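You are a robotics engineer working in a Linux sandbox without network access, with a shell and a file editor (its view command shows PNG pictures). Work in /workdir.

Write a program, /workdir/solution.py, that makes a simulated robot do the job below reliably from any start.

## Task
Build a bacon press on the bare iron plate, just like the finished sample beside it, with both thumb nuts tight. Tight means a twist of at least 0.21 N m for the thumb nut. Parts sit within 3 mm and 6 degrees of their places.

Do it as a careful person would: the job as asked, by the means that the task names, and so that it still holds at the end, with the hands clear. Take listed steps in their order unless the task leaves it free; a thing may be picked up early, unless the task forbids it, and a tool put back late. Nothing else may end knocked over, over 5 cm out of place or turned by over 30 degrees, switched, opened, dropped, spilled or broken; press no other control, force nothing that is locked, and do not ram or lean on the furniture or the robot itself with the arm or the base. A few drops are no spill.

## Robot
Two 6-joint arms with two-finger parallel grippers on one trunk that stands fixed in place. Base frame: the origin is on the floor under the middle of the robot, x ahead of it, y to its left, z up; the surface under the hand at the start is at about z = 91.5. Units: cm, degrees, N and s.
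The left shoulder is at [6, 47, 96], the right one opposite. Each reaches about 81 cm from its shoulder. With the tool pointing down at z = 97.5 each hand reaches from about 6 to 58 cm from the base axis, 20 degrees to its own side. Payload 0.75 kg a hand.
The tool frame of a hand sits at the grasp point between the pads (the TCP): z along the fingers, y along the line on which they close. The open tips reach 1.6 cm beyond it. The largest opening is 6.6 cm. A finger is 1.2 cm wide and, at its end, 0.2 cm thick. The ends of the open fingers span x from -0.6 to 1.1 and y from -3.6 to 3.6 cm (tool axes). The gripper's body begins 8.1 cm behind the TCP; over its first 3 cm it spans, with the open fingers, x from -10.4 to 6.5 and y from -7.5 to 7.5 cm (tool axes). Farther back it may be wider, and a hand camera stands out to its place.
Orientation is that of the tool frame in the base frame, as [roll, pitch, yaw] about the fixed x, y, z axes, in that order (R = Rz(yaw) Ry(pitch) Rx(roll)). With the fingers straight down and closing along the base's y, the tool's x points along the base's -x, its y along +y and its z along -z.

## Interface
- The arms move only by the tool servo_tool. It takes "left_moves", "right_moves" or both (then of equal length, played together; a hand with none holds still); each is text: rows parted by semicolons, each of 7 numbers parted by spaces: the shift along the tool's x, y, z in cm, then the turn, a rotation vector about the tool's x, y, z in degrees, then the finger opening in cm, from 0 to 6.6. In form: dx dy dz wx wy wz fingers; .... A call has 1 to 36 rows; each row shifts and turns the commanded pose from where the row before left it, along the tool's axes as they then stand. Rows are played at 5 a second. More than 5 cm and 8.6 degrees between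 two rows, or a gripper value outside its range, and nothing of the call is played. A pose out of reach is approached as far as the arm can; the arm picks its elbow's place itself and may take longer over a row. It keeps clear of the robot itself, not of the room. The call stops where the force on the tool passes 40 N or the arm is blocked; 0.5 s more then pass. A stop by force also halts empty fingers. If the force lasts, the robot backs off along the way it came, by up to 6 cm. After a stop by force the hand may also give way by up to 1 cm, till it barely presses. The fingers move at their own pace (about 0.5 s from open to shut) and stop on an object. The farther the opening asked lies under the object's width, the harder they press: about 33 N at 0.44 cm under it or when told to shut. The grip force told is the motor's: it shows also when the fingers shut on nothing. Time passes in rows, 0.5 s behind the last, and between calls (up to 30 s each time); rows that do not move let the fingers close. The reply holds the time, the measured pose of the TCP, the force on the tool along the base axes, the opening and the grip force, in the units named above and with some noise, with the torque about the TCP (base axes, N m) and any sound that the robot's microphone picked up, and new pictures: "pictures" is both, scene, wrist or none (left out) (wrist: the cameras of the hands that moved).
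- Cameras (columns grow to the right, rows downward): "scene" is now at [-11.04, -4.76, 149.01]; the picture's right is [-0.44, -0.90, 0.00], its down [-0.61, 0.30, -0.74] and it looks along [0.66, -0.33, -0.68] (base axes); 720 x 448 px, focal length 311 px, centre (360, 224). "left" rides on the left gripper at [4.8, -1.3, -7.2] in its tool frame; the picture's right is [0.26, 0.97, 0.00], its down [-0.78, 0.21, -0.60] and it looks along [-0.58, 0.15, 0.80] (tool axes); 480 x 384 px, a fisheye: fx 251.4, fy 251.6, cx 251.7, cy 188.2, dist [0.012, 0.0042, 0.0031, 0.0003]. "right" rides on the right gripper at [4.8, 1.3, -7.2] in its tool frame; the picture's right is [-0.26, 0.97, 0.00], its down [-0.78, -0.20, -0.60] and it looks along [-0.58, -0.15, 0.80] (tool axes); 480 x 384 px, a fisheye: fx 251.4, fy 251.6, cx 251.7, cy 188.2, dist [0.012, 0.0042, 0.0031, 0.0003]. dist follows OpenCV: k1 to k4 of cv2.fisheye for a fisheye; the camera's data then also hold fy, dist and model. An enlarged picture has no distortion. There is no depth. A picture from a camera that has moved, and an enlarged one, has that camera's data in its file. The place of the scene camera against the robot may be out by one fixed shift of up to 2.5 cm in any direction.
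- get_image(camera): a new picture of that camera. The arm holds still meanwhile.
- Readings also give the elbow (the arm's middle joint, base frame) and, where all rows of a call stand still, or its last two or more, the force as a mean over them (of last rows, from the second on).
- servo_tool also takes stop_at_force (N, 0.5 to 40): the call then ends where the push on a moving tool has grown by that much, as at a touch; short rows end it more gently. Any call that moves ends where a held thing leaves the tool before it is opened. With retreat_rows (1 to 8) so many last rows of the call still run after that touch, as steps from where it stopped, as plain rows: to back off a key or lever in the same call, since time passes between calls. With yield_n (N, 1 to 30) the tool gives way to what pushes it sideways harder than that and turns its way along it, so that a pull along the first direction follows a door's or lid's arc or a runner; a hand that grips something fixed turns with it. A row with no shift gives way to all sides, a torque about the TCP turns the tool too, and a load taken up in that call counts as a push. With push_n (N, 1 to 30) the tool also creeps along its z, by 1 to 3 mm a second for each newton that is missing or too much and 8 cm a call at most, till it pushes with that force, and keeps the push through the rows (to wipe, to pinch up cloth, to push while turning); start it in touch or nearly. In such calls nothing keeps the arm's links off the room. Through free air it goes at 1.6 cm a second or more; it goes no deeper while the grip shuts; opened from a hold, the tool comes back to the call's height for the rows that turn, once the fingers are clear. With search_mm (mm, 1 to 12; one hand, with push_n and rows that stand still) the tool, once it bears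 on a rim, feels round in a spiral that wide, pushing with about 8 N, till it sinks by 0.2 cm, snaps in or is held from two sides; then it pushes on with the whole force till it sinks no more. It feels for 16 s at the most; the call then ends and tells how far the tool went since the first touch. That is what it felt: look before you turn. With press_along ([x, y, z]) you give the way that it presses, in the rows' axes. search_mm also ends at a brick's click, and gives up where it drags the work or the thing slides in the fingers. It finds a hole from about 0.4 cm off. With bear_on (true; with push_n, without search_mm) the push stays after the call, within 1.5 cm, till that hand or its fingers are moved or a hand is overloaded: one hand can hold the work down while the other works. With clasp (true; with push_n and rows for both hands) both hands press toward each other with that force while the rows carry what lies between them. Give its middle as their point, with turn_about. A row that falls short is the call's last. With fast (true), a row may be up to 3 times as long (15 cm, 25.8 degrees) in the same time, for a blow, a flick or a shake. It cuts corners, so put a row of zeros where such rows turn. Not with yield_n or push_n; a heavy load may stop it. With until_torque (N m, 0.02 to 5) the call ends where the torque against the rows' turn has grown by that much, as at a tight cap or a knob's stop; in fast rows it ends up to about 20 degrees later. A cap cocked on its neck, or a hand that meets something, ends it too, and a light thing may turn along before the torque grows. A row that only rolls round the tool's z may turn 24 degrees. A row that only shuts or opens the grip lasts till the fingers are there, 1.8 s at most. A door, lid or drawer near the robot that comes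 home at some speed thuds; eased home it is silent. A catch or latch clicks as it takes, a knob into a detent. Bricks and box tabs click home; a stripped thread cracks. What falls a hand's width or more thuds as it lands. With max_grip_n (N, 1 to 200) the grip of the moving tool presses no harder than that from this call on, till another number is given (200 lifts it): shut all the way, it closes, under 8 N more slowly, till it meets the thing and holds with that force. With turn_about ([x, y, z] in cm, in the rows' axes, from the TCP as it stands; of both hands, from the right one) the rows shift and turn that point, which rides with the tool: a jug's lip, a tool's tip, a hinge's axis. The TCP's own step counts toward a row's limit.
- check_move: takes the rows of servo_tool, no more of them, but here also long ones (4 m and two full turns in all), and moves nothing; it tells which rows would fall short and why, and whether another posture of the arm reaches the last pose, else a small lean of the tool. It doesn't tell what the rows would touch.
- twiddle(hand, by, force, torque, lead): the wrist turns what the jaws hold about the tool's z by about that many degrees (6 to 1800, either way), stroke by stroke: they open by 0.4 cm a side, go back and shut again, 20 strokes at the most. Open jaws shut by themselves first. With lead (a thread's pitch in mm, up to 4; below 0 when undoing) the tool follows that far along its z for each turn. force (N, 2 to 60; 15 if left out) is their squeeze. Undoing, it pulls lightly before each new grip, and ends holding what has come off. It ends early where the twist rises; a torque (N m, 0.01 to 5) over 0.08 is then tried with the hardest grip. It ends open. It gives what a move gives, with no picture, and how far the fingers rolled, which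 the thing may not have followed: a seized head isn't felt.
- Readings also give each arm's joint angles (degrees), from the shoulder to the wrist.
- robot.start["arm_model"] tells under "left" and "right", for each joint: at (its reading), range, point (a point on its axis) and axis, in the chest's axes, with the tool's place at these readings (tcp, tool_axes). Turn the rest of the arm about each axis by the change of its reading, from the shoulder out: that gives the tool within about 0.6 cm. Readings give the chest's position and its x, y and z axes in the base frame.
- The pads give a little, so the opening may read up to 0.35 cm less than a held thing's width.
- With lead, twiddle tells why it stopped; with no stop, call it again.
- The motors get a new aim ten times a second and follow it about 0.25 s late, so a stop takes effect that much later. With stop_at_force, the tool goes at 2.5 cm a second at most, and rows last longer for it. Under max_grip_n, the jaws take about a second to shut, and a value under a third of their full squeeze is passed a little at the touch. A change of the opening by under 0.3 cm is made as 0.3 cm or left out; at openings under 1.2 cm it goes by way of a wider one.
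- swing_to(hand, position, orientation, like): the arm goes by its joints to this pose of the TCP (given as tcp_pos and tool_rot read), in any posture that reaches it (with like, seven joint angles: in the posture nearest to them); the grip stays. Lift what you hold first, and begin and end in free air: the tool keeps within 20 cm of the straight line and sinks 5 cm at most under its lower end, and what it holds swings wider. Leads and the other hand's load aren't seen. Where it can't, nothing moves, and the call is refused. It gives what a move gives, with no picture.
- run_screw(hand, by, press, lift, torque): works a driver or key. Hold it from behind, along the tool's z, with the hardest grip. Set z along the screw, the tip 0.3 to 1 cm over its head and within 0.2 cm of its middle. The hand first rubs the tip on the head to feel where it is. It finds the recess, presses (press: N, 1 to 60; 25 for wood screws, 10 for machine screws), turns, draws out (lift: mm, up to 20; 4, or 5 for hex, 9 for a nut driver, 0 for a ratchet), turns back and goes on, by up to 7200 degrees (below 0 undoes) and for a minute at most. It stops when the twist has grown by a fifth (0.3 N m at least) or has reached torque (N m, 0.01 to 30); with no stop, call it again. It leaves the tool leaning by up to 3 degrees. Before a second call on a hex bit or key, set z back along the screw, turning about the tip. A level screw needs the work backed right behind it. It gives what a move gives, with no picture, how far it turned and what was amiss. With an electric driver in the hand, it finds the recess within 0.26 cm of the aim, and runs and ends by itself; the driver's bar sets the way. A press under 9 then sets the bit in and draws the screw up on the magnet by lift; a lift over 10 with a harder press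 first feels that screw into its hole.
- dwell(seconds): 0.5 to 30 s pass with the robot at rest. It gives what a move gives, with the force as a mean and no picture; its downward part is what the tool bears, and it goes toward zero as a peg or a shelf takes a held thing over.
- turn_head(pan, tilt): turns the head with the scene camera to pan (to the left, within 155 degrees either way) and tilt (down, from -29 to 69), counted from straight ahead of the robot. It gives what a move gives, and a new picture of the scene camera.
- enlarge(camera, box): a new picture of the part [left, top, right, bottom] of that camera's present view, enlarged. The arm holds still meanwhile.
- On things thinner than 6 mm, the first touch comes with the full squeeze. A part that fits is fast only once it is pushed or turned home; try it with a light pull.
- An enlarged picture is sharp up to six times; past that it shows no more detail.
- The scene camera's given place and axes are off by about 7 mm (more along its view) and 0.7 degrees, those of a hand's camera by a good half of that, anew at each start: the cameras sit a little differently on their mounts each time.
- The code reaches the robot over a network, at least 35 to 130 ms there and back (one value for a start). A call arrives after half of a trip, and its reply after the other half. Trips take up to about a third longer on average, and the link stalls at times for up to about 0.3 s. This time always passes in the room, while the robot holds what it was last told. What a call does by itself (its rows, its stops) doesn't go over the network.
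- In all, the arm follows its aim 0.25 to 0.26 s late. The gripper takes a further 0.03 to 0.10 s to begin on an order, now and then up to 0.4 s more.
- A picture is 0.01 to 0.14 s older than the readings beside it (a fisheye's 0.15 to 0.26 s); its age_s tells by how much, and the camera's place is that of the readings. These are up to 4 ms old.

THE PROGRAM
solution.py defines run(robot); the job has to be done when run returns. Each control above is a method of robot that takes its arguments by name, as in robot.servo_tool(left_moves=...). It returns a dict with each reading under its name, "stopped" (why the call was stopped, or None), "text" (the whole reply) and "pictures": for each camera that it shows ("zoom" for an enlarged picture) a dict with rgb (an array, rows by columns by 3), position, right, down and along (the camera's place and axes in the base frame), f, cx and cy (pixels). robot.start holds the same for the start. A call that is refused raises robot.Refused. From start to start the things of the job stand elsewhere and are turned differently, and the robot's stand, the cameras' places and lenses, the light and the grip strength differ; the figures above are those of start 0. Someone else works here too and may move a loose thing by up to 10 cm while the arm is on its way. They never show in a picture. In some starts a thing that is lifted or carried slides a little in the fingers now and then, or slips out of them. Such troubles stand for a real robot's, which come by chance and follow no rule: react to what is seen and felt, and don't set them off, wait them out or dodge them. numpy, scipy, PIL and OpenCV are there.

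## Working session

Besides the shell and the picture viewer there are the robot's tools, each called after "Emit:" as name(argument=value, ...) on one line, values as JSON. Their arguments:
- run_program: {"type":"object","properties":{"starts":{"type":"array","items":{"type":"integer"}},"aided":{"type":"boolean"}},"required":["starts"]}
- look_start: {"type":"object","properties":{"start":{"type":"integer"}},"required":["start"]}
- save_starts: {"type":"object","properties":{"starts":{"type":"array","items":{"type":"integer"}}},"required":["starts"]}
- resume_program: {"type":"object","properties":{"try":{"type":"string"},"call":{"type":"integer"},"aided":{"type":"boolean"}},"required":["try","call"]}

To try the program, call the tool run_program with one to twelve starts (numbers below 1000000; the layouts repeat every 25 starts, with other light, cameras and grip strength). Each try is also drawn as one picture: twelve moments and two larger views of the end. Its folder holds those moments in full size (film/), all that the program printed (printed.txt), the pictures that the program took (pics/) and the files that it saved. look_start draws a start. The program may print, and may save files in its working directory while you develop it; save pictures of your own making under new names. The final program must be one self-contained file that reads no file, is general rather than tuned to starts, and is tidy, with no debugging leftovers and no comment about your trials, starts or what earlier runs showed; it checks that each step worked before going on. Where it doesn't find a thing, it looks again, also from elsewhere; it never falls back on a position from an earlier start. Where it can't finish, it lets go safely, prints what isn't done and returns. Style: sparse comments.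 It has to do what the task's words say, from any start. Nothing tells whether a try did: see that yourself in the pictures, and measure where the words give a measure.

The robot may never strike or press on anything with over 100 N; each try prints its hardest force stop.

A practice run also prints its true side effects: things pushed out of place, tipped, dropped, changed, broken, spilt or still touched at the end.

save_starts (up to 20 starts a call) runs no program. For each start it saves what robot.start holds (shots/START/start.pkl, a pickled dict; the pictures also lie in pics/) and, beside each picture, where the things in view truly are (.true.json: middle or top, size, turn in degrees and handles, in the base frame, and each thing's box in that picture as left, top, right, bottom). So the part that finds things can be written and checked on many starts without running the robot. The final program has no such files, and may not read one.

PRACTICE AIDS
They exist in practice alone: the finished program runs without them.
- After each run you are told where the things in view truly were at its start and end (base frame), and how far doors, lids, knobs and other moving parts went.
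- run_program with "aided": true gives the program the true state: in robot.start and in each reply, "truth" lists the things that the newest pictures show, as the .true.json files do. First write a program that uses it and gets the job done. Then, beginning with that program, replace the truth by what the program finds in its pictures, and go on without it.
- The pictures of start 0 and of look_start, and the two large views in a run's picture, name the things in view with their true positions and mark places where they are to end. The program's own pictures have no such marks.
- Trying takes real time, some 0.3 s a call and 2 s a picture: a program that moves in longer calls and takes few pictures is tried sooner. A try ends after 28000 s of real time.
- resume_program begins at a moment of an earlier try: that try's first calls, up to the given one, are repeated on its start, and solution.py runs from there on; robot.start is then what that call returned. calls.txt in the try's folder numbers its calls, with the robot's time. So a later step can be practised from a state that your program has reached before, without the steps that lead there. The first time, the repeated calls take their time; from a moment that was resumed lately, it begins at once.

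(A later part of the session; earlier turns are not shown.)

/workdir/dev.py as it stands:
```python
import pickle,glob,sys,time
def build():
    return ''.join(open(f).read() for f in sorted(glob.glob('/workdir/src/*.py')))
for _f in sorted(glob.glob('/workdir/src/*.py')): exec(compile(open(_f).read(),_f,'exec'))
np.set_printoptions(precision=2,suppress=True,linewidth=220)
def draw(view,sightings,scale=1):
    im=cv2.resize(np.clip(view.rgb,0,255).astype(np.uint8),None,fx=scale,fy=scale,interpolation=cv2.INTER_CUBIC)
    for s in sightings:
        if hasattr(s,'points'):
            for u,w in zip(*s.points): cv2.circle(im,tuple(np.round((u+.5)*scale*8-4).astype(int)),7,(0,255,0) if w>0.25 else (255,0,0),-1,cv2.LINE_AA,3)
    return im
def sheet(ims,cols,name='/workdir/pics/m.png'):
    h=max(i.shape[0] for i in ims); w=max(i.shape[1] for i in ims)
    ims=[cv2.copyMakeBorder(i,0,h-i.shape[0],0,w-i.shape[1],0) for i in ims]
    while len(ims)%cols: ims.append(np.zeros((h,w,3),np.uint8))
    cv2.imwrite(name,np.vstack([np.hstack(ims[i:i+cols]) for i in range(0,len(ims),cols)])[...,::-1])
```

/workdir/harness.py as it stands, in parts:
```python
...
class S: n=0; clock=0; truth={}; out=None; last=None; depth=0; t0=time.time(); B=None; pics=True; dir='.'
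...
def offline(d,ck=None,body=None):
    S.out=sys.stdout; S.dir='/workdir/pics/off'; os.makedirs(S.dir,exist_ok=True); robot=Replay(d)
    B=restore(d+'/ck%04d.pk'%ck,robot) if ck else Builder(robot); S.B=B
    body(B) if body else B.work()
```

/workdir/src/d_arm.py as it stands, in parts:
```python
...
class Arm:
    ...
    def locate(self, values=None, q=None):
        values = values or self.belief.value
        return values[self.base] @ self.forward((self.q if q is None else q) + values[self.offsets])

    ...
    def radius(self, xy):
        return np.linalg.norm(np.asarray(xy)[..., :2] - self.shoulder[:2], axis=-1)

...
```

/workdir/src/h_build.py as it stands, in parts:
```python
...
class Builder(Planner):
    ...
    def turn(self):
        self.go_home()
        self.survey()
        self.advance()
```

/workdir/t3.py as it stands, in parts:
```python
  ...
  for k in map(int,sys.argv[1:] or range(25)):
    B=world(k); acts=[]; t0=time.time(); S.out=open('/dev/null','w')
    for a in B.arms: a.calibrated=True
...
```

```bash
cd /workdir; head -c 22000 runs/013_start0/dev.txt | cut -c1-190
```

```text
   2   3.3 go r 6 [ 29.93 -47.26 119.16] miss [-0.06 -0.25  0.17] [-0.9 -0.1 -0.3  0.3  0.2 -0.4] F [ 9.  1. 11.] w 6.6
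   6   3.3 survey 1.4s real 14 plate[ 45.1 -14.5] sample[58.4  3.4] weight[45.3  5.5] spacer[ 41.2 -38.9] spacer[ 40.7 -27.7] shield[35.8  3.3] ferrule[ 61.4 -34.4] ferrule[ 52.9 -44.8] grip
   6   3.3   offsets [0. 0. 0. 0. 0. 0.] [0. 0. 0. 0. 0. 0.] scene [0.04 1.08 1.27] plate true [ 43.5 -14.9  96.9] err [1.62 0.42 0.05] yaw 0.5 tilt 0/0.0
   6   3.3 calibrate right
   7   7.8  go r 6 [ 36.59 -36.52 108.56] miss [0.05 0.07 0.06] [ 0.1  0.3 -0.4 -0.1  0.3 -0. ] F [1. 0. 6.] w 2.99
   8   7.8  fingers 0.82 [-0.26 -0.12  0.73] [ 0.1  -0.05  0.13]
   9   7.8  see grip OK 0.85 0.54 sd [3.74 3.48 1.91] d [-0.16  1.31 -0.57] [ 2.1 -1.9 -5.2] true [ 47.5 -32.3  92.5] err [ 0.94 -0.43  0.  ] yaw -0.6 tilt 0/0.0
   9   7.8  see plate FAIL 0.88 0.12 sd [0.41 0.85 0.73] d [0. 0. 0.] [0. 0. 0.] true [ 43.5 -14.9  96.9] err [1.31 0.11 0.05] yaw 0.3 tilt 0/0.0
   9   7.8  see spacer OK 0.50 1.00 sd [0.56 0.47 0.39] d [-0.01  0.15 -0.04] [-0.3  0.1 -0.4] true [ 40.  -38.7  93.2] err [ 0.87 -0.19 -0.  ] tilt 0/0.0
   9   7.8  see nut OK 0.76 1.00 sd [0.54 0.44 0.54] d [-0.05 -0.15  0.11] [-0.   0.4  0.3] true [ 33.6 -24.9  92.2] err [ 1.05 -0.07  0.05] tilt 0/0.0
   9   7.8  see spacer OK 0.62 0.68 sd [0.39 0.31 0.27] d [-0.07  0.04 -0.03] [-0.2  0.1 -0.1] true [ 39.4 -27.7  93.2] err [ 1.16  0.08 -0.  ] tilt 0/0.0
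   9   7.8  see ferrule FAIL 0.00 0.00 sd [0.49 0.41 0.35] d [0. 0. 0.] [0. 0. 0.] true [ 51.5 -44.5  92.3] err [ 1.34 -0.23 -0.  ] tilt 0/0.0
   9   7.8  see ferrule OK 0.76 1.00 sd [0.47 0.49 0.4 ] d [0.21 0.09 0.08] [ 0.2 -0.3  0.3] true [ 59.8 -34.3  92.3] err [ 1.63 -0.26 -0.  ] tilt 0/0.0
  10  10.4  go r 5 [ 34.87 -22.72 108.4 ] miss [-0.17  0.14 -0.1 ] [ 0.4  0.1 -0.  -0.   0.2  0.3] F [-1. -3.  3.] w 2.99
  11  10.4  see plate OK 0.80 0.63 sd [0.42 0.65 0.26] d [-0.04  0.1   0.06] [-0.4 -0.1 -0.7] true [ 43.5 -14.9  96.9] err [1.25 0.32 0.05] yaw -0.2 tilt 0/0.0
  11  10.4  see grip OK 0.87 1.00 sd [0.23 0.37 0.21] d [0.06 0.04 0.03] [ 0.   0.1 -0.2] true [ 47.5 -32.3  92.5] err [ 0.9  -0.16  0.  ] yaw -0.9 tilt 0/0.0
  11  10.4  see shield OK 0.73 0.53 sd [0.39 0.46 0.23] d [-0.14 -0.1   0.03] [ 0. -0.  0.] true [34.7  2.7 92. ] err [ 0.88  0.45 -0.  ] yaw 0.2 tilt 0/0.0
  11  10.4  see weight FAIL 0.00 0.00 sd [0.31 0.43 0.2 ] d [0. 0. 0.] [0. 0. 0.] true [44.   5.  92.1] err [ 1.07  0.33 -0.  ] yaw 0.3 tilt 0/0.0
  11  10.4  see spacer OK 0.53 1.00 sd [0.21 0.19 0.14] d [ 0.02  0.02 -0.01] [0. 0. 0.] true [ 39.4 -27.7  93.2] err [ 0.81 -0.03 -0.  ] tilt 0/0.0
  11  10.4  see nut OK 0.77 1.00 sd [0.35 0.29 0.14] d [0.02 0.11 0.03] [ 0.  0. -0.] true [33.8 -9.4 92.2] err [0.81 0.3  0.05] tilt 0/0.0
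  11  10.4  see spacer OK 0.58 1.00 sd [0.19 0.15 0.17] d [ 0.02  0.05 -0.05] [ 0.1 -0.   0.1] true [ 40.  -38.7  93.2] err [ 0.66 -0.18 -0.  ] tilt 0/0.0
  11  10.4  see ferrule OK 0.77 1.00 sd [0.3  0.18 0.18] d [ 0.08 -0.06 -0.02] [ 0.  0. -0.] true [ 59.8 -34.3  92.3] err [ 1.26 -0.3  -0.  ] tilt 0/0.0
  12  13.5  go r 8 [ 47.01 -45.48 108.4 ] miss [ 0.05 -0.01 -0.1 ] [-0.3 -0.   0.3  0.5 -0.4 -0.5] F [-14.   1.  -8.] w 2.99
  13  13.5  see grip OK 0.73 1.00 sd [0.37 0.3  0.21] d [0.21 0.07 0.11] [ 0.1 -0.2  0.3] true [ 47.5 -32.3  92.5] err [ 0.98 -0.19  0.  ] yaw -0.6 tilt 0/0.0
  13  13.5  see plate FAIL 0.89 0.18 sd [0.23 0.22 0.23] d [0. 0. 0.] [0. 0. 0.] true [ 43.5 -14.9  96.9] err [1.27 0.26 0.05] yaw -0.2 tilt 0/0.0
  13  13.5  see ferrule OK 0.67 1.00 sd [0.43 0.37 0.16] d [0.04 0.11 0.02] [-0.  -0.1  0. ] true [ 51.5 -44.5  92.3] err [ 1.08 -0.3  -0.  ] tilt 0/0.0
  13  13.5  see spacer OK 0.66 0.68 sd [0.16 0.17 0.14] d [ 0.1  -0.06 -0.06] [-0.  -0.3  0. ] true [ 40.  -38.7  93.2] err [ 0.85 -0.2  -0.  ] tilt 0/0.0
  13  13.5  see ferrule FAIL 0.00 0.00 sd [0.24 0.17 0.19] d [0. 0. 0.] [0. 0. 0.] true [ 59.8 -34.3  92.3] err [ 1.37 -0.31 -0.  ] tilt 0/0.0
  13  13.5  see spacer FAIL 0.00 0.00 sd [0.14 0.15 0.15] d [0. 0. 0.] [0. 0. 0.] true [ 39.4 -27.7  93.2] err [ 0.86 -0.08 -0.  ] tilt 0/0.0
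  13  13.5  see nut FAIL 0.00 0.00 sd [0.16 0.2  0.18] d [0. 0. 0.] [0. 0. 0.] true [ 33.6 -24.9  92.2] err [ 0.81 -0.07  0.05] tilt 0/0.0
  14  18.6  go r 19 [ 39.09 -23.13 108.28] miss [-0.33  0.02 -0.22] [ 0.4 -0.1  0.6 -0.2  0.2  0.3] F [ 5.  4. -1.] w 2.99
  15  18.6  see plate OK 0.76 0.62 sd [0.28 0.28 0.24] d [-0.3   0.34  0.02] [ 0.1 -0.2  0.1] true [ 43.5 -14.9  96.9] err [ 0.97 -0.06  0.05] yaw -0.2 tilt 0/0.0
  15  18.6  see grip OK 0.85 0.60 sd [0.17 0.18 0.15] d [-0.08  0.08 -0.04] [ 0.1 -0.1 -0.1] true [ 47.5 -32.3  92.5] err [ 0.73 -0.42  0.  ] yaw -0.7 tilt 0/0.0
  15  18.6  see nut OK 0.68 1.00 sd [0.16 0.18 0.12] d [-0.09  0.01 -0.  ] [-0.  0. -0.] true [ 33.6 -24.9  92.2] err [ 0.57 -0.21  0.05] tilt 0/0.0
  15  18.6  see spacer OK 0.57 1.00 sd [0.13 0.13 0.11] d [-0.    0.03 -0.01] [ 0. -0. -0.] true [ 39.4 -27.7  93.2] err [ 0.65 -0.21 -0.  ] tilt 0/0.0
  15  18.6  see spacer FAIL 0.00 0.00 sd [0.12 0.13 0.13] d [0. 0. 0.] [0. 0. 0.] true [ 40.  -38.7  93.2] err [ 0.64 -0.33 -0.  ] tilt 0/0.0
  15  18.6  see ferrule FAIL 0.00 0.00 sd [0.24 0.17 0.17] d [0. 0. 0.] [0. 0. 0.] true [ 59.8 -34.3  92.3] err [ 1.09 -0.43 -0.  ] tilt 0/0.0
  15  18.6  see ferrule OK 0.70 1.00 sd [0.18 0.18 0.16] d [-0.05 -0.04 -0.03] [ 0.  0. -0.] true [ 51.5 -44.5  92.3] err [ 0.74 -0.48 -0.  ] tilt 0/0.0
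  16  21.7 go r 9 [ 29.73 -47.07 119.28] miss [-0.26 -0.06  0.29] [-0.3 -0.7  0.   0.2 -0.1 -0.1] F [9. 1. 9.] w 2.99
  20  21.7 survey 0.6s real 53 plate[ 44.4 -15. ] sample[57.9  2.6] weight[44.7  5.1] spacer[ 40.5 -39. ] spacer[ 40.  -27.9] shield[35.3  2.9] ferrule[ 60.8 -34.7] ferrule[ 52.2 -45. ] grip
  20  21.7   offsets [ 0.45  0.23 -0.3  -2.46 -1.06 -3.99] [0. 0. 0. 0. 0. 0.] scene [0.19 1.93 1.63] plate true [ 43.5 -14.9  96.9] err [ 0.91 -0.11  0.05] yaw -0.1 tilt 0/0.0
  20  21.7 fetch_plate
  20  21.7  plan_relay spacer[ 40.  -27.9] -> (2.16,(0.71,right,-1.84,0.00,0.00),T[ 42.  -46.   91.5],0.03) 0.2s
  20  21.7  take spacer[ 40.  -27.9] (0.71,right,-1.84,0.00,0.00)
  21  28.8   go r 19 [ 39.91 -28.06  99.74] miss [ 0.04  0.17 -0.16] [ 0.3  0.4 -0.2 -0.2 -0.1  0.2] F [1. 1. 6.] w 3.5
  22  28.8   see spacer OK 0.66 1.00 sd [0.39 0.33 0.18] d [0.04 0.03 0.04] [ 0. -0. -0.] true [ 39.4 -27.7  93.2] err [ 0.57 -0.18 -0.  ] tilt 0/0.0
  23  30.7   go r 4 [ 39.82 -28.29  95.33] miss [-0.06 -0.07  0.13] [ 0.  -0.5  0.4 -0.2 -0.3 -0.2] F [2. 2. 5.] w 3.5
  24  30.7   see spacer OK 0.67 1.00 sd [0.1  0.1  0.17] d [-0.02 -0.01  0.07] [ 0.1 -0.1 -0. ] true [ 39.4 -27.7  93.2] err [ 0.55 -0.17 -0.  ] tilt 0/0.0
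  25  32.4   go r 3 [ 39.83 -28.26  94.3 ] miss [-0.02 -0.06  0.  ] [-0.1 -0.1  0.1  0.  -0.   0.1] F [2. 2. 6.] w 3.5
  26  33.4   grip 0.0 w 1.78 33.1 moved [ 0.   -0.02 -0.08]
  27  34.8   go r 3 [ 39.62 -28.36  96.94] miss [-0.21 -0.08 -0.28] [0.  0.1 0.4 0.1 0.1 0.1] F [ 0. -0. -8.] w 1.78
  28  34.8   see spacer OK 0.62 0.66 sd [0.16 0.15 0.36] d [-0.05  0.07  0.05] [ 0.   0.2 -0. ] true [ 39.1 -27.8  95.9] err [ 0.52 -0.17  0.06] tilt 1/0.4
  28  34.8  put_down right T[ 42.  -46.   91.5] 0.03
  29  40.3   go r 22 [ 42.46 -46.03  95.8 ] miss [ 0.    0.02 -0.2 ] [-0.1  0.2  0.1  0.3 -0.2 -0.6] F [2. 0. 5.] w 1.78
  30  40.3   see spacer OK 0.72 0.67 sd [0.12 0.09 0.36] d [-0.03  0.01  0.05] [-0.   0.1 -0. ] true [ 41.6 -45.7  94.8] err [ 0.41 -0.27  0.05] tilt 1/0.4
  31  41.8   go r 2 [ 42.62 -45.96  94.69] miss [0.15 0.09 0.04] [-0.   0.3 -0.5  0.3  0.2 -0.1] F [ 2. -1.  5.] w 1.78
  32  43.2   go r 3 [ 42.57 -45.92  94.22] miss [0.1  0.14 0.22] [ 0.3 -0.  -0.4 -0.1  0.3  0.3] F [ 5. -0. 14.] w 1.78
  32  43.2   let_go right T[ 42.1  -45.86  91.5 ] [0.3  0.3  0.   0.   0.   0.05]
  33  44.2    grip 3.5 w 3.5 0.1 moved [-0.01 -0.01 -0.24]
  34  45.8   go r 4 [ 42.47 -45.92  99.6 ] miss [-0.01  0.    0.02] [ 0.1  0.1 -0.2 -0.1  0.3  0. ] F [ 0.  1. -7.] w 3.5
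  35  45.8   see spacer OK 0.61 1.00 sd [0.65 0.76 0.19] d [0.08 0.   0.03] [-0.  -0.1 -0. ] true [ 41.7 -45.5  93.2] err [ 0.43 -0.36  0.  ] tilt 0/0.0
  36  48.5 go r 8 [ 29.93 -46.93 119.28] miss [-0.06  0.08  0.29] [ 0.2 -0.4 -0.3 -0.  -0.1  0.4] F [ 2.  1. -8.] w 3.5
  40  48.5 survey 0.7s real 107 plate[ 44.4 -15. ] sample[57.7  2.4] weight[44.7  5. ] spacer[ 40.5 -39. ] spacer[ 42.1 -45.9] shield[35.3  2.8] ferrule[ 60.8 -34.8] ferrule[ 52.2 -45. ] gri
  40  48.5   offsets [ 0.47  0.3  -0.32 -2.47 -0.93 -3.98] [0. 0. 0. 0. 0. 0.] scene [0.19 2.2  1.82] plate true [ 43.5 -14.9  96.9] err [ 0.86 -0.13  0.05] yaw 0.2 tilt 0/0.0
  40  48.5 fetch_plate
  40  48.5  plan_relay grip[ 48.1 -32.7] -> (2.20,(0.56,right,-1.55,0.00,0.00),T[ 52.  -52.   91.5],0.00) 0.5s
  40  48.5  take grip[ 48.1 -32.7] (0.56,right,-1.55,0.00,0.00)
  41  55.5   go r 16 [ 48.08 -32.81  98.23] miss [-0.06  0.24  0.48] [ 0.3 -0.6  0.   0.  -0.1  0.5] F [10.  2.  4.] w 4.4
  42  55.5   see grip OK 0.79 0.89 sd [0.37 0.4  0.25] d [ 0.04  0.26 -0.12] [0.2 0.2 0.3] true [ 47.5 -32.3  92.5] err [ 0.41 -0.35 -0.  ] yaw -0.5 tilt 0/0.0
  43  57.1   go r 3 [ 47.99 -33.02  94.48] miss [ 0.07 -0.02  0.03] [ 0.   0.3 -0.6 -0.2  0.6 -0.1] F [ 3. -0.  6.] w 4.4
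  44  57.1   see grip OK 0.76 0.84 sd [0.09 0.08 0.14] d [-0.   -0.02  0.06] [-0.1  0.   0.1] true [ 47.5 -32.3  92.5] err [ 0.42 -0.35 -0.  ] yaw -0.5 tilt 0/0.0
  45  58.8   go r 3 [ 47.81 -33.13  93.18] miss [-0.1  -0.13 -0.38] [-0.1  0.4  0.2 -0.1  0.1  0.1] F [ 8.  2. 13.] w 4.31
  46  60.0   go r 2 [ 47.75 -33.05  93.4 ] miss [-0.18 -0.06 -0.15] [-0.  -0.1  0.4  0.1 -0.1  0.1] F [-12.  -5.  -3.] w 4.4
  47  60.9   go r 1 [ 47.95 -32.87  93.52] miss [ 0.02  0.13 -0.03] [ 0.1  0.  -0.  -0.  -0.2 -0.1] F [-12.  -4.  -1.] w 4.4
  48  61.9   go r 1 [ 47.9  -32.93  93.6 ] miss [-0.03  0.06  0.05] [ 0.1 -0.  -0.1 -0.1  0.1  0.3] F [-11.  -3.  -2.] w 4.4
  49  62.9   grip 0.0 w 2.68 32.7 moved [ 0.03 -0.04 -0.  ]
  50  64.3   go r 3 [ 47.98 -33.17  95.67] miss [ 0.05 -0.2  -0.93] [-0.3  1.2 -0.   0.   0.1 -0.2] F [ 0.  0. -9.] w 2.68
  51  64.3   see grip OK 0.84 0.64 sd [0.16 0.15 0.36] d [-0.01  0.05  0.13] [-0.8  0.2  0.1] true [ 47.4 -32.6  94.6] err [ 0.44 -0.29  0.11] yaw -0.6 tilt 2/2.0
  51  64.3  put_down right T[ 52.  -52.   91.5] 0.00
  52  69.3   go r 20 [ 52.22 -52.15  95.44] miss [-0.1  -0.07 -0.56] [-0.3  0.4  0.5  0.4 -0.3 -0.3] F [18. -2.  2.] w 2.68
  53  69.3   see grip OK 0.83 0.64 sd [0.1  0.09 0.31] d [-0.    0.02 -0.  ] [ 0.5 -0.1  0. ] true [ 51.5 -51.6  94.4] err [ 0.4  -0.47  0.08] yaw -0.0 tilt 1/1.0
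  54  70.8   go r 2 [ 52.33 -51.83  93.97] miss [ 0.    0.25 -0.01] [ 0.2 -0.1  0.2  0.3 -0.3  0.1] F [ 2. -1.  5.] w 2.68
  55  72.2   go r 3 [ 52.37 -51.9   93.52] miss [0.05 0.18 0.18] [ 0.2 -0.3  0.1  0.1 -0.2  0.1] F [-1.  0.  9.] w 2.68
  55  72.2   let_go right T[ 52.06 -51.82  91.5 ] [0.3  0.3  0.   0.   0.   0.05]
  56  73.2    grip 4.4 w 4.4 0.0 moved [-0.04 -0.07 -0.26]
  57  74.6   go r 3 [ 52.3  -52.07  97.31] miss [-0.01 -0.05 -0.15] [-0.   0.2 -0.  -0.1  0.   0.1] F [ 2. -1. -7.] w 4.4
  58  74.6   see grip OK 0.78 0.87 sd [0.56 0.65 0.16] d [0.02 0.01 0.02] [ 0.  -0.4 -0.1] true [ 51.7 -51.4  92.5] err [ 0.3 -0.4  0. ] yaw -0.0 tilt 0/0.0
  59  77.9 go r 10 [ 29.7  -47.26 119.47] miss [-0.29 -0.25  0.48] [-0.5 -0.8 -0.3 -0.1 -0.  -0.1] F [ 9. -1.  9.] w 4.4
  63  77.9 survey 0.7s real 156 plate[ 44.3 -15.1] sample[57.7  2.4] weight[44.6  4.9] spacer[ 40.4 -39. ] spacer[ 42.1 -45.9] shield[35.2  2.7] ferrule[ 60.7 -34.8] ferrule[ 52.1 -45. ] gri
  63  77.9   offsets [ 0.48  0.25 -0.41 -2.46 -0.69 -3.94] [0. 0. 0. 0. 0. 0.] scene [0.15 2.35 1.9 ] plate true [ 43.5 -14.9  96.9] err [ 0.81 -0.16  0.05] yaw 0.2 tilt 0/0.0
  63  77.9 fetch_plate
  63  77.9  pull -4.75 (1.80,right,0.62,0.00,-0.00) [ -0.33 -10.89   0.  ]
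  64  83.5   go r 13 [ 44.03 -19.34 103.99] miss [-0.09  0.24 -0.51] [ 0.4  0.6 -0.  -0.3  0.1  0.2] F [17. 11.  6.] w 3.98
  65  83.5   see plate OK 0.79 0.65 sd [0.36 0.45 0.22] d [-0.1   0.14  0.03] [-0.1  0.1 -0.3] true [ 43.5 -14.9  96.9] err [ 0.67 -0.2   0.05] yaw -0.1 tilt 0/0.0
  66  85.8   go r 6 [ 43.95 -19.39  95.88] miss [ 0.    0.23 -0.52] [ 0.3  1.  -0.5 -0.2  0.3  0.4] F [3. 2. 6.] w 3.98
  67  85.8   see plate OK 0.65 0.61 sd [0.13 0.13 0.17] d [0.03 0.01 0.08] [ 0.1  0.1 -0. ] true [ 43.5 -14.9  96.9] err [ 0.7  -0.15  0.05] yaw -0.2 tilt 0/0.0
  68  87.0   go r 1 [ 43.88 -19.47  95.14] miss [-0.1   0.09 -0.36] [ 0.2  0.5 -0.1 -0.   0.1  0.2] F [15. 11.  2.] w 3.98
  69  88.0   go r 1 [ 43.92 -19.55  95.52] miss [-0.07  0.01  0.02] [ 0.1 -0.1  0.1  0.  -0.   0.1] F [-0.  1. -7.] w 3.98
  70  89.0   grip 0.0 w 0.55 33.1 moved [ 0.06 -0.05  0.08]
  71  92.6   go r 14 [ 43.42 -29.92  95.57] miss [-0.23  0.57 -0.02] [ 0.7 -0.2  0.3  0.3 -0.5  0.1] F [14. 13.  0.] w 0.55
  72  93.6   grip 4.0 w 3.96 0.1 moved [ 0.29 -0.62  0.09]
  73  95.6   go r 6 [ 43.61 -30.4  104.89] miss [-0.09  0.1   0.23] [ 0.2 -0.3 -0.  -0.   0.   0.3] F [ 0. -0. -8.] w 3.96
  74  98.0 go r 8 [ 29.6  -47.15 119.16] miss [-0.39 -0.14  0.17] [-0.7 -1.   0.5  0.4 -0.2 -0.2] F [10.  1.  8.] w 3.96
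  78  98.0 survey 0.7s real 191 plate[ 43.7 -25.4] sample[57.7  2.4] weight[44.6  4.9] spacer[ 40.4 -38.9] spacer[ 42.1 -45.9] shield[35.2  2.7] ferrule[ 60.7 -34.8] ferrule[ 52.1 -45. ] gri
  78  98.0   offsets [ 0.39  0.42 -0.36 -2.34 -0.95 -4.01] [0. 0. 0. 0. 0. 0.] scene [0.1  2.44 1.96] plate true [ 43.  -25.1  96.9] err [ 0.68 -0.33  0.05] yaw -0.2 tilt 0/0.0
  78  98.0 plan_mount weight[44.6  4.9] -> None 0.0s
  78  98.0 plan_relay weight[44.6  4.9] -> (13.04,(2.80,left,-1.45,0.52,0.00),T[42.  -6.  91.5],-1.57) 0.4s
  78  98.0 calibrate left
  79 103.2  go l 12 [ 28.15  13.56 108.29] miss [ 0.13 -0.   -0.21] [-0.   0.2  0.2  0.4 -0.2  0.1] F [-4.  7. -3.] w 2.99
  80 103.2  fingers 0.79 [ 0.28 -0.3  -0.21] [0.17 0.06 0.04]
  81 103.2  see shield OK 0.64 0.47 sd [2.86 2.89 2.04] d [-0.73  1.31 -0.24] [3.7 2.9 1.1] true [34.7  2.7 92. ] err [ 0.65  0.08 -0.  ] yaw -0.6 tilt 0/0.0
  81 103.2  see weight OK 0.78 0.58 sd [0.48 0.5  0.35] d [-0.04 -0.1   0.05] [-0.3 -0.1 -0.7] true [44.   5.  92.1] err [ 0.77 -0.04 -0.  ] yaw -0.4 tilt 0/0.0
  81 103.2  see nut FAIL 0.00 0.00 sd [0.49 0.34 0.4 ] d [0. 0. 0.] [0. 0. 0.] true [33.8 -9.4 92.2] err [ 0.54 -0.06  0.05] tilt 0/0.0
  82 105.9  go l 6 [ 31.32  -1.32 108.27] miss [ 0.07  0.15 -0.23] [-0.1  0.1  0.3  0.5  0.2  0. ] F [-11.  21. -12.] w 2.99
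  83 105.9  see shield OK 0.72 0.92 sd [0.35 0.56 0.41] d [ 0.02 -0.11  0.04] [-0.5 -0.4  0.3] true [34.7  2.7 92. ] err [ 0.5   0.04 -0.  ] yaw 0.3 tilt 0/0.0
  83 105.9  see weight OK 0.79 1.00 sd [0.21 0.25 0.22] d [0.04 0.01 0.03] [0.4 0.2 0. ] true [44.   5.  92.1] err [ 0.72 -0.05 -0.  ] yaw -0.0 tilt 0/0.0
  83 105.9  see plate OK 0.79 0.55 sd [0.32 0.54 0.31] d [-0.26 -0.02 -0.11] [-0.  -0.2 -0. ] true [ 43.  -25.1  96.9] err [ 0.82 -0.53  0.05] yaw -0.2 tilt 0/0.0
  83 105.9  see nut OK 0.69 1.00 sd [0.36 0.28 0.15] d [0.07 0.06 0.01] [0. 0. 0.] true [33.8 -9.4 92.2] err [ 0.61 -0.08  0.05] tilt 0/0.0
  83 105.9  see nut FAIL 0.00 0.00 sd [0.38 0.29 0.19] d [0. 0. 0.] [0. 0. 0.] true [ 33.6 -24.9  92.2] err [ 0.44 -0.14  0.05] tilt 0/0.0
  84 109.6  go l 11 [ 22.33   0.78 107.75] miss [-0.11 -0.04 -0.75] [-0.1  0.8  0.1 -0.1  0.4 -0.1] F [  6. -13.   3.] w 2.99
  85 109.6  see shield OK 0.81 0.55 sd [0.28 0.21 0.22] d [ 0.12 -0.01 -0.03] [ 0.4 -0.   0. ] true [34.7  2.7 92. ] err [ 0.69  0.04 -0.  ] yaw 0.2 tilt 0/0.0
  85 109.6  see weight OK 0.83 0.63 sd [0.17 0.19 0.17] d [ 0.04 -0.06  0.01] [0.1 0.1 0.1] true [44.   5.  92.1] err [ 0.89 -0.07 -0.  ] yaw 0.1 tilt 0/0.0
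  85 109.6  see nut FAIL 0.00 0.00 sd [0.19 0.18 0.15] d [0. 0. 0.] [0. 0. 0.] true [33.8 -9.4 92.2] err [ 0.67 -0.07  0.05] tilt 0/0.0
  86 114.5  go l 19 [ 42.28  13.57 108.95] miss [ 0.11 -0.25  0.45] [-0.1  0.  -0.9 -0.2 -0.3 -0.1] F [ 5. -5. -1.] w 2.99
  87 114.5  see weight OK 0.57 0.72 sd [0.25 0.29 0.22] d [ 0.29  0.27 -0.08] [ 0.2 -0.2 -0.1] true [44.   5.  92.1] err [ 0.66  0.03 -0.  ] yaw 0.4 tilt 0/0.0
  87 114.5  see shield OK 0.58 0.68 sd [0.15 0.17 0.18] d [ 0.09 -0.01 -0.22] [-0.1 -0.3 -0. ] true [34.7  2.7 92. ] err [ 0.51  0.1  -0.  ] yaw 0.3 tilt 0/0.0
  87 114.5  see nut OK 0.76 1.00 sd [0.18 0.18 0.17] d [-0.01  0.   -0.08] [ 0.1 -0.   0. ] true [33.8 -9.4 92.2] err [ 0.52 -0.06  0.05] tilt 0/0.0
  88 119.4 go l 18 [ 29.54  46.94 119.58] miss [-0.45 -0.05  0.59] [ 0.  -1.3 -0.1 -0.2 -0.2  0.1] F [10. -1. 10.] w 2.99
  92 119.4 survey 0.7s real 232 plate[ 43.7 -25.4] sample[57.7  2.4] weight[44.7  4.9] spacer[ 40.4 -38.9] spacer[ 42.1 -45.9] shield[35.2  2.7] ferrule[ 60.8 -34.8] ferrule[ 52.2 -45. ] gri
  92 119.4   offsets [ 0.37  0.44 -0.38 -2.34 -0.95 -4.01] [-1.2   0.18 -0.01  3.9  -0.98  0.08] scene [0.04 2.46 1.99] plate true [ 43.  -25.1  96.9] err [ 0.71 -0.33  0.05] yaw -0.2 tilt 0
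  92 119.4 plan_mount weight[44.7  4.9] -> None 0.0s
  92 119.4 plan_relay weight[44.7  4.9] -> (13.06,(2.80,left,-1.45,0.52,0.00),T[42.  -6.  91.5],-1.57) 0.4s
  92 119.4 take weight[44.7  4.9] (2.80,left,-1.45,0.52,0.00)
  93 126.0  go l 18 [44.42  7.   95.56] miss [ 0.01  0.11 -0.97] [-0.   0.9  0.2  0.4 -0.1 -0.3] F [ 4. -2.  6.] w 6.6
  94 126.0  see weight FAIL 0.12 0.93 sd [0.39 0.44 0.29] d [0. 0. 0.] [0. 0. 0.] true [42.7 -1.6 92.1] err [ 1.95  6.53 -0.  ] yaw 0.1 tilt 0/0.0
  95 126.0  see weight FAIL 0.15 0.92 sd [0.91 0.98 0.61] d [0. 0. 0.] [0. 0. 0.] true [42.1 -4.8 92.1] err [ 2.55  9.73 -0.  ] yaw 0.1 tilt 0/0.0
  95 126.0 Traceback (most recent call last):
  File "/workdir/harness.py", line 114, in main
    try: body(B) if body else B.work()
         ~~~~^^^
  File "solution.py", line 5, in body
    B.turn()
    ~~~~~~^^
  File "/workdir/src/h_build.py", line 214, in turn
    self.advance()
    ~~~~~~~~~~~~^^
  File "/workdir/src/h_build.py", line 208, in advance
    if not any(self.relay(part) for part in parts):
           ~~~^^^^^^^^^^^^^^^^^^^^^^^^^^^^^^^^^^^^
  File "/workdir/src/h_build.py", line 208, in <genexpr>
    if not any(self.relay(part) for part in parts):
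               ~~~~~~~~~~^^^^^^
  File "/workdir/src/h_build.py", line 125, in relay
    self.take(part, grasp)
    ~~~~~~~~~^^^^^^^^^^^^^
  File "/workdir/harness.py", line 59, in g
    try: r=f(self,*a,**k)
           ~^^^^^^^^^^^^^
  File "/workdir/src/h_build.py", line 78, in take
    self.close_on(part, part.locate, grasp)
    ~~~~~~~~~~~~~^^^^^^^^^^^^^^^^^^^^^^^^^^
  File "/workdir/src/h_build.py", line 63, in close_on
    self.require(arm, thing)
    ~~~~~~~~~~~~^^^^^^^^^^^^
  File "/workdir/src/h_build.py", line 50, in require
    raise Setback('the %s is not where it was' % thing.kind)
dev.Setback: the weight is not where it was

  95 126.0 end real 243
```

```bash
cd /workdir && grep -v "see .*FAIL 0.00" runs/013_start15/dev.txt | sed -n '22,200p' | cut -c1-170 | grep -v '^ *File\|~~\|\^\^' | head -60; cat > t5.py <<'E'
from harness import *
import harness
rec=[]
f0=Arm.follow
def follow(self,path,*a,**k):
    q0=self.q.copy(); r=f0(self,path,*a,**k); P=np.array([q0]+list(path)); d=np.diff(P,axis=0); way=[]
    for j in range(6):
        m=d[np.abs(d[:,j])>0.03*DEG,j]
        if not len(m): way.append(0); continue
        i=len(m)-1
        while i>0 and np.sign(m[i-1])==np.sign(m[-1]): i-=1
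        way.append(m[i:].sum()/DEG)
    rec.append((S.n,self.side,self.q/DEG,(self.order-self.q)/DEG,np.array(way),d[-1]/DEG,self.radius(self.locate()[:3,3]))); return r
Arm.follow=follow
def body(B):
    S.out=open('/dev/null','w'); S.pics=False
    while True: B.turn()
for d in sys.argv[1:]:
    S.n=0
    try: offline(d,body=body)
    except BaseException as e: print(repr(e))
    for j in (1,2):
      print('joint',j)
      for r in sorted(rec,key=lambda r:(r[4][j]>0,r[6])): print('%3d %s r %4.1f q %6.1f run %6.1f last %5.1f lead %5.2f'%(r[0],r[1][0],r[6],r[2][j],r[4][j],r[5][j],r[3][j]))
    rec.clear()
E
python3 t5.py runs/013_start0 | pr -2 -t -w 130 -l 200
```

```text
  13  14.1  see grip OK 0.87 0.92 sd [0.47 0.5  0.31] d [ 0.32  0.51 -0.05] [ 0.2 -0.   0.4] true [ 59.3 -23.   92.5] err [ 0.76  0.28 -0.  ] yaw 0.0 tilt 0/0.0
  13  14.1  see plate OK 0.78 0.83 sd [0.24 0.27 0.23] d [0.07 0.25 0.03] [-0.5 -0.   0.2] true [ 46.4 -12.1  96.9] err [0.49 0.24 0.05] yaw 0.0 tilt 0/0.0
  13  14.1  see weight OK 0.76 0.94 sd [0.33 0.4  0.22] d [-0.02 -0.01 -0.02] [ 0.   0.  -0.1] true [44.9  7.7 92.1] err [ 0.42  0.4  -0.  ] yaw 0.3 tilt 0/0.0
  13  14.1  see shield OK 0.83 0.34 sd [0.26 0.24 0.18] d [-0.01  0.   -0.02] [0.  0.  0.1] true [35.5  9.2 92. ] err [ 0.29  0.35 -0.  ] yaw 0.5 tilt 0/0.0
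  13  14.1  see ferrule OK 0.76 1.00 sd [0.35 0.32 0.17] d [ 0.05 -0.1   0.  ] [ 0.  -0.   0.1] true [ 34.4 -25.   92.3] err [ 0.36  0.12 -0.  ] tilt 0/0.0
  14  19.3  go r 19 [ 34.73  -6.88 108.37] miss [-0.05  0.05 -0.13] [ 0.3  0.5 -0.7 -0.5  0.6 -0.1] F [ -6. -10. -10.] w 3.0
  15  19.3  see plate OK 0.77 0.50 sd [0.29 0.3  0.22] d [-0.31 -0.03  0.11] [-0.2 -0.3 -0.2] true [ 46.4 -12.1  96.9] err [ 0.59 -0.01  0.05] yaw 0.1 tilt 0/0.0
  15  19.3  see weight OK 0.78 1.00 sd [0.27 0.25 0.19] d [ 0.08 -0.02  0.11] [ 0.2 -0.2 -0.1] true [44.9  7.7 92.1] err [ 0.51  0.25 -0.  ] yaw 0.3 tilt 0/0.0
  15  19.3  see grip OK 0.86 1.00 sd [0.19 0.2  0.18] d [-0.06  0.03  0.01] [ 0.   0.  -0.1] true [ 59.3 -23.   92.5] err [ 0.74  0.07 -0.  ] yaw -0.2 tilt 0/0.0
  15  19.3  see nut OK 0.69 1.00 sd [0.17 0.18 0.13] d [-0.02  0.01  0.03] [ 0.  0. -0.] true [35.  -2.3 92.2] err [0.34 0.19 0.05] tilt 0/0.0
  15  19.3  see nut OK 0.70 1.00 sd [0.13 0.13 0.11] d [-0.04  0.04  0.01] [ 0.  0. -0.] true [ 36.7 -10.7  92.2] err [0.47 0.01 0.05] tilt 0/0.0
  15  19.3  see ferrule OK 0.83 0.46 sd [0.19 0.17 0.13] d [ 0.    0.03 -0.02] [ 0. -0.  0.] true [ 34.4 -25.   92.3] err [ 0.52 -0.03 -0.  ] tilt 0/0.0
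  16  23.6 go r 15 [ 29.58 -47.13 119.08] miss [-0.44 -0.13  0.08] [-0.7 -1.   0.7  0.5 -0.1  0.1] F [10.  1.  7.] w 3.0
  20  23.6 survey 0.6s real 54 plate[ 47.1 -12.1] sample[57.5  7.8] weight[45.4  7.9] spacer[ 42.9 -37.7] spacer[ 49.5 -41.4] shield[35.7  9.3] ferrule[56.2 -7.4] ferrule
  20  23.6   offsets [-0.03  0.03  0.34 -0.52 -1.08 -0.86] [0. 0. 0. 0. 0. 0.] scene [1.06 2.21 1.96] plate true [ 46.4 -12.1  96.9] err [0.71 0.05 0.05] yaw 0.4 tilt 0/0
  20  23.6 fetch_plate
  20  23.6  plan_relay ferrule[ 34.8 -24.9] -> (1.77,(0.00,right,0.65,0.00,-0.00),T[ 42.  -44.   91.5],0.08) 0.1s
  20  23.6  take ferrule[ 34.8 -24.9] (0.00,right,0.65,0.00,-0.00)
  21  30.1   go r 12 [ 35.16 -24.46  96.92] miss [ 0.07  0.25 -0.38] [ 0.4  0.7 -0.1 -0.3 -0.4  0.1] F [3. 1. 5.] w 3.7
  22  30.1   see ferrule OK 0.70 1.00 sd [0.39 0.34 0.21] d [-0.07 -0.22 -0.04] [-0.  0. -0.] true [ 34.4 -25.   92.3] err [ 0.4  -0.09 -0.  ] tilt 0/0.0
  23  31.5   go r 2 [ 35.16 -24.87  94.31] miss [ 0.08 -0.   -0.09] [-0.   0.2 -0.1 -0.1 -0.1  0.1] F [1. 1. 6.] w 3.7
  24  31.5   see ferrule OK 0.71 1.00 sd [0.1  0.08 0.17] d [-0.   -0.01  0.01] [ 0. -0.  0.] true [ 34.4 -25.   92.3] err [ 0.4 -0.1 -0. ] tilt 0/0.0
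  25  33.1   go r 3 [ 35.13 -24.92  93.61] miss [ 0.06 -0.02  0.11] [-0.1  0.  -0.3 -0.1  0.3  0. ] F [1. 2. 5.] w 3.7
  26  34.1   grip 0.0 w 2.0 25.8 moved [-0.   -0.   -0.06]
  27  35.4   go r 3 [ 35.2  -24.92  96.72] miss [0.08 0.   0.17] [ 0.  -0.  -0.3 -0.2  0.2  0.2] F [ 0. -1. -9.] w 2.0
  28  35.4   see ferrule OK 0.77 0.72 sd [0.16 0.16 0.36] d [-0.04 -0.08  0.02] [ 0.  -0.2 -0. ] true [ 34.5 -25.   95.5] err [ 0.4  -0.1   0.03] tilt 0/0.3
  28  35.4  put_down right T[ 42.  -44.   91.5] 0.08
  29  39.1   go r 13 [ 42.27 -43.85  95.71] miss [-0.14  0.06 -0.29] [-0.2  0.1  0.5  0.6 -0.4  0. ] F [ 3. -1.  6.] w 2.0
  30  39.1   see ferrule OK 0.77 0.71 sd [0.13 0.09 0.35] d [-0.01 -0.    0.02] [ 0.1 -0.   0. ] true [ 41.6 -43.8  94.4] err [ 0.22 -0.12  0.11] tilt 1/0.6
  31  40.6   go r 2 [ 42.32 -43.63  93.83] miss [-0.1   0.28 -0.19] [ 0.3  0.2  0.1  0.2  0.1 -0.2] F [3. 0. 5.] w 2.0
  32  41.8   go r 2 [ 42.46 -43.66  93.56] miss [0.05 0.24 0.19] [ 0.3 -0.1 -0.3  0.2  0.2 -0.2] F [ 4.  1. 14.] w 2.0
  32  41.8   let_go right T[ 42.06 -43.76  91.5 ] [0.3  0.3  0.   0.   0.   0.05]
  33  43.6    grip 3.7 w 3.7 0.1 moved [-0.    0.05  0.01]
  34  45.0   go r 3 [ 42.57 -43.8   97.64] miss [ 0.14 -0.16  0.27] [-0.1  0.  -0.6 -0.2  0.4  0.1] F [-1. -2. -9.] w 3.7
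  35  45.0   see ferrule OK 0.67 1.00 sd [0.63 0.78 0.19] d [0.05 0.04 0.03] [ 0. -0.  0.] true [ 41.8 -43.6  92.3] err [ 0.27 -0.14  0.  ] tilt 0/0.0
  36  47.6 go r 8 [ 29.74 -47.22 119.24] miss [-0.28 -0.22  0.24] [-0.6 -0.8  0.2  0.1 -0.2 -0.9] F [ 1.  0. -7.] w 3.7
  40  47.6 survey 0.6s real 106 plate[ 47.1 -12.1] sample[57.5  7.7] weight[45.4  7.8] spacer[ 42.9 -37.7] spacer[ 49.5 -41.5] shield[35.7  9.2] ferrule[56.2 -7.5] ferrul
  40  47.6   offsets [ 0.    0.05  0.11 -0.51 -0.91 -0.83] [0. 0. 0. 0. 0. 0.] scene [1.12 2.44 1.98] plate true [ 46.4 -12.1  96.9] err [ 0.69 -0.01  0.05] yaw 0.4 tilt 
  40  47.6 fetch_plate
  40  47.6  pull 4.75 (2.67,right,0.24,0.26,0.00) [ -3.56 -12.86   0.  ]
  41  54.8   go r 17 [ 44.71  -7.63 104.58] miss [-0.22  0.26  0.2 ] [ 0.4  0.  -0.4 -0.1  0.2 -0.2] F [10. 10.  7.] w 4.0
  42  54.8   see plate OK 0.76 1.00 sd [0.38 0.44 0.31] d [-0.06  0.07 -0.05] [-0.1  0.   0.1] true [ 46.4 -12.1  96.9] err [ 0.6  -0.09  0.05] yaw 0.5 tilt 0/0.0
  43  57.0   go r 6 [46.68 -7.34 95.85] miss [-0.19  0.12 -0.7 ] [ 0.2  0.5  0.4  0.  -0.3 -0. ] F [3. 3. 6.] w 4.0
  44  57.0   see plate OK 0.68 0.80 sd [0.14 0.14 0.19] d [-0.04  0.03  0.07] [-0.1 -0.1 -0. ] true [ 46.4 -12.1  96.9] err [ 0.55 -0.14  0.05] yaw 0.5 tilt 0/0.0
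  45  58.4   go r 2 [46.93 -7.41 95.38] miss [-0.11  0.05 -0.3 ] [ 0.2  0.3  0.  -0.2  0.1  0.4] F [4. 6. 4.] w 4.0
  46  59.3   go r 1 [47.   -7.38 95.89] miss [-0.04  0.07  0.22] [ 0.1  0.  -0.5 -0.   0.5  0.3] F [-14. -15.  -6.] w 4.0
  47  60.3   go r 1 [47.04 -7.35 95.85] miss [-0.    0.1   0.18] [ 0.1  0.  -0.4  0.   0.2  0.3] F [-2. -3.  2.] w 4.0
  48  61.2   go r 1 [47.07 -7.43 95.16] miss [ 0.03  0.03 -0.51] [-0.   0.5  0.1  0.1 -0.3 -0.1] F [15. 16.  4.] w 4.0
  48  61.2 Traceback (most recent call last):
    try: body(B) if body else B.work()
    B.turn()
    self.advance()
    return self.fetch_plate()
    try: r=f(self,*a,**k)
    return self.ready(plan[1].arm) and self.pull(x, *plan[1:])
    try: r=f(self,*a,**k)
    self.close_on(self.plate, lambda: self.on_stud(x, self.stack_height()), grasp)
    raise Setback('the fingers do not get down to the %s' % thing.kind)
dev.Setback: the fingers do not get down to the plate

Setback('the weight is not where it was')			 joint 2
joint 1								  36 r r 23.9 q	  82.8 run  -17.5 last	-0.3 lead -0.11
 88 l r 23.6 q	-18.7 run  -48.9 last  -2.8 lead -0.85		  34 r r 36.5 q	 100.6 run   -7.1 last	-1.9 lead -0.34
 74 r r 23.6 q	-18.8 run  -27.9 last  -4.0 lead -0.94		  27 r r 38.5 q	  98.6 run   -3.7 last	-1.0 lead -0.60
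 59 r r 23.7 q	-18.5 run  -41.2 last  -5.9 lead -1.12		  79 l r 40.1 q	  74.8 run   -6.3 last	-0.6 lead -0.52
 16 r r 23.7 q	-18.5 run  -28.0 last  -3.5 lead -0.82		  14 r r 40.8 q	  72.8 run   -0.5 last	 0.0 lead  0.28
  2 r r 23.9 q	-17.4 run   -4.8 last  -1.0 lead -1.41		  12 r r 41.0 q	  72.4 run  -21.6 last	-3.1 lead -0.19
 36 r r 23.9 q	-18.0 run  -19.3 last  -3.6 lead -1.11		  73 r r 41.1 q	  79.9 run  -14.0 last	-2.8 lead  0.13
 34 r r 36.5 q	  1.6 run   -3.3 last  -0.6 lead -1.50		  46 r r 44.0 q	  88.8 run   -0.7 last	-0.4 lead -0.31
 27 r r 38.5 q	  7.2 run   -1.7 last  -0.4 lead -1.46		  50 r r 44.2 q	  84.6 run   -3.7 last	-1.0 lead -0.07
 73 r r 41.1 q	  9.5 run   -2.4 last  -0.1 lead -1.84		  48 r r 44.2 q	  88.3 run   -0.1 last	-0.1 lead -0.06
 71 r r 41.1 q	 12.4 run  -10.9 last  -0.6 lead -1.92		  47 r r 44.3 q	  88.5 run   -0.3 last	-0.3 lead -0.14
 46 r r 44.0 q	 19.0 run    0.0 last	0.0 lead  0.16		  57 r r 46.6 q	  76.2 run   -5.4 last	-2.0 lead -0.35
 45 r r 44.1 q	 19.0 run    0.0 last	0.0 lead  0.09		  69 r r 46.8 q	  77.3 run   -0.7 last	-0.7 lead  0.03
 50 r r 44.2 q	 18.8 run   -1.5 last  -0.3 lead -2.10		  86 l r 49.3 q	  37.6 run   -0.5 last	-0.0 lead  0.32
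 48 r r 44.2 q	 19.0 run    0.0 last	0.0 lead  0.13		  82 l r 54.5 q	  40.1 run  -34.8 last	-7.0 lead -0.71
 47 r r 44.3 q	 19.0 run    0.0 last	0.0 lead  0.12		  88 l r 23.6 q	  82.7 run   44.9 last	 2.5 lead  0.46
 41 r r 44.4 q	 16.9 run   -0.2 last  -0.1 lead -0.64		  74 r r 23.6 q	  83.7 run   10.9 last	 1.6 lead  0.45
 52 r r 46.5 q	 22.8 run   -0.9 last  -0.2 lead -2.01		  59 r r 23.7 q	  82.9 run   30.8 last	 4.4 lead  0.69
 57 r r 46.6 q	 22.1 run   -1.7 last  -0.5 lead -2.03		  16 r r 23.7 q	  83.4 run   11.0 last	 1.4 lead  0.49
 69 r r 46.8 q	 23.4 run    0.0 last	0.0 lead -2.23		   2 r r 23.9 q	  82.3 run    6.1 last	 1.2 lead  0.83
 68 r r 46.8 q	 23.5 run   -0.7 last  -0.7 lead -2.32		   7 r r 32.3 q	  92.6 run   10.8 last	 2.2 lead  1.13
 64 r r 47.0 q	 23.2 run   -1.9 last  -1.0 lead -2.10		  29 r r 36.5 q	 105.5 run   26.1 last	 5.2 lead -0.01
 84 l r 49.0 q	 32.2 run   -1.3 last  -0.1 lead -2.47		  32 r r 36.6 q	 107.5 run    1.2 last	 0.4 lead  0.70
 86 l r 49.3 q	 31.6 run   -0.8 last	0.0 lead -2.14		  31 r r 36.6 q	 106.6 run    1.6 last	 0.8 lead  0.49
  7 r r 32.3 q	 -6.6 run   10.6 last	2.1 lead -0.03		  10 r r 37.7 q	  94.0 run    1.4 last	 0.4 lead  0.99
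 29 r r 36.5 q	  3.7 run    2.9 last	0.7 lead  0.34		  23 r r 38.7 q	 101.0 run    5.8 last	 1.3 lead  0.22
 32 r r 36.6 q	  4.7 run    0.2 last	0.1 lead  0.30		  25 r r 38.7 q	 101.8 run    0.2 last	 0.1 lead  0.27
 31 r r 36.6 q	  4.5 run    0.6 last	0.3 lead  0.14		  21 r r 38.9 q	  94.3 run   15.6 last	 5.2 lead  0.66
 10 r r 37.7 q	 -5.9 run    0.4 last	0.1 lead -0.05		  71 r r 41.1 q	  94.0 run   16.5 last	 0.9 lead  0.62
 23 r r 38.7 q	  7.9 run    2.3 last	0.7 lead  0.70		  45 r r 44.1 q	  89.1 run    1.7 last	 0.6 lead  0.76
 25 r r 38.7 q	  8.7 run    1.3 last	0.4 lead  0.60		  43 r r 44.3 q	  86.6 run    4.3 last	 1.3 lead  1.15
 21 r r 38.9 q	  6.4 run   24.5 last	0.2 lead  0.10		  41 r r 44.4 q	  82.3 run   21.0 last	 7.0 lead  0.58
 79 l r 40.1 q	  8.5 run   24.9 last	2.3 lead  0.03		  52 r r 46.5 q	  78.8 run   25.5 last	 6.4 lead  0.37
 14 r r 40.8 q	 10.4 run    0.1 last  -0.0 lead -1.50		  54 r r 46.6 q	  81.1 run    2.1 last	 1.0 lead  0.31
 12 r r 41.0 q	 10.7 run   16.4 last	2.3 lead  0.05		  55 r r 46.6 q	  81.7 run    0.5 last	 0.2 lead  0.32
 43 r r 44.3 q	 19.0 run    2.2 last	0.8 lead  0.09		  68 r r 46.8 q	  77.9 run    1.7 last	 1.7 lead  0.97
 54 r r 46.6 q	 23.1 run    0.5 last	0.3 lead  0.35		  66 r r 46.9 q	  76.5 run   15.6 last	 2.1 lead  1.13
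 55 r r 46.6 q	 23.3 run    0.5 last	0.2 lead  0.57		  64 r r 47.0 q	  61.7 run   10.8 last	 5.4 lead  0.63
 66 r r 46.9 q	 23.6 run    0.3 last	0.2 lead -0.17		  84 l r 49.0 q	  39.3 run    1.0 last	 0.1 lead  0.19
 82 l r 54.5 q	 32.0 run   23.3 last	4.7 lead  0.03		  93 l r 55.5 q	  76.4 run   22.1 last	 5.5 lead  0.25
 93 l r 55.5 q	 27.0 run   44.9 last	0.1 lead -0.02
```

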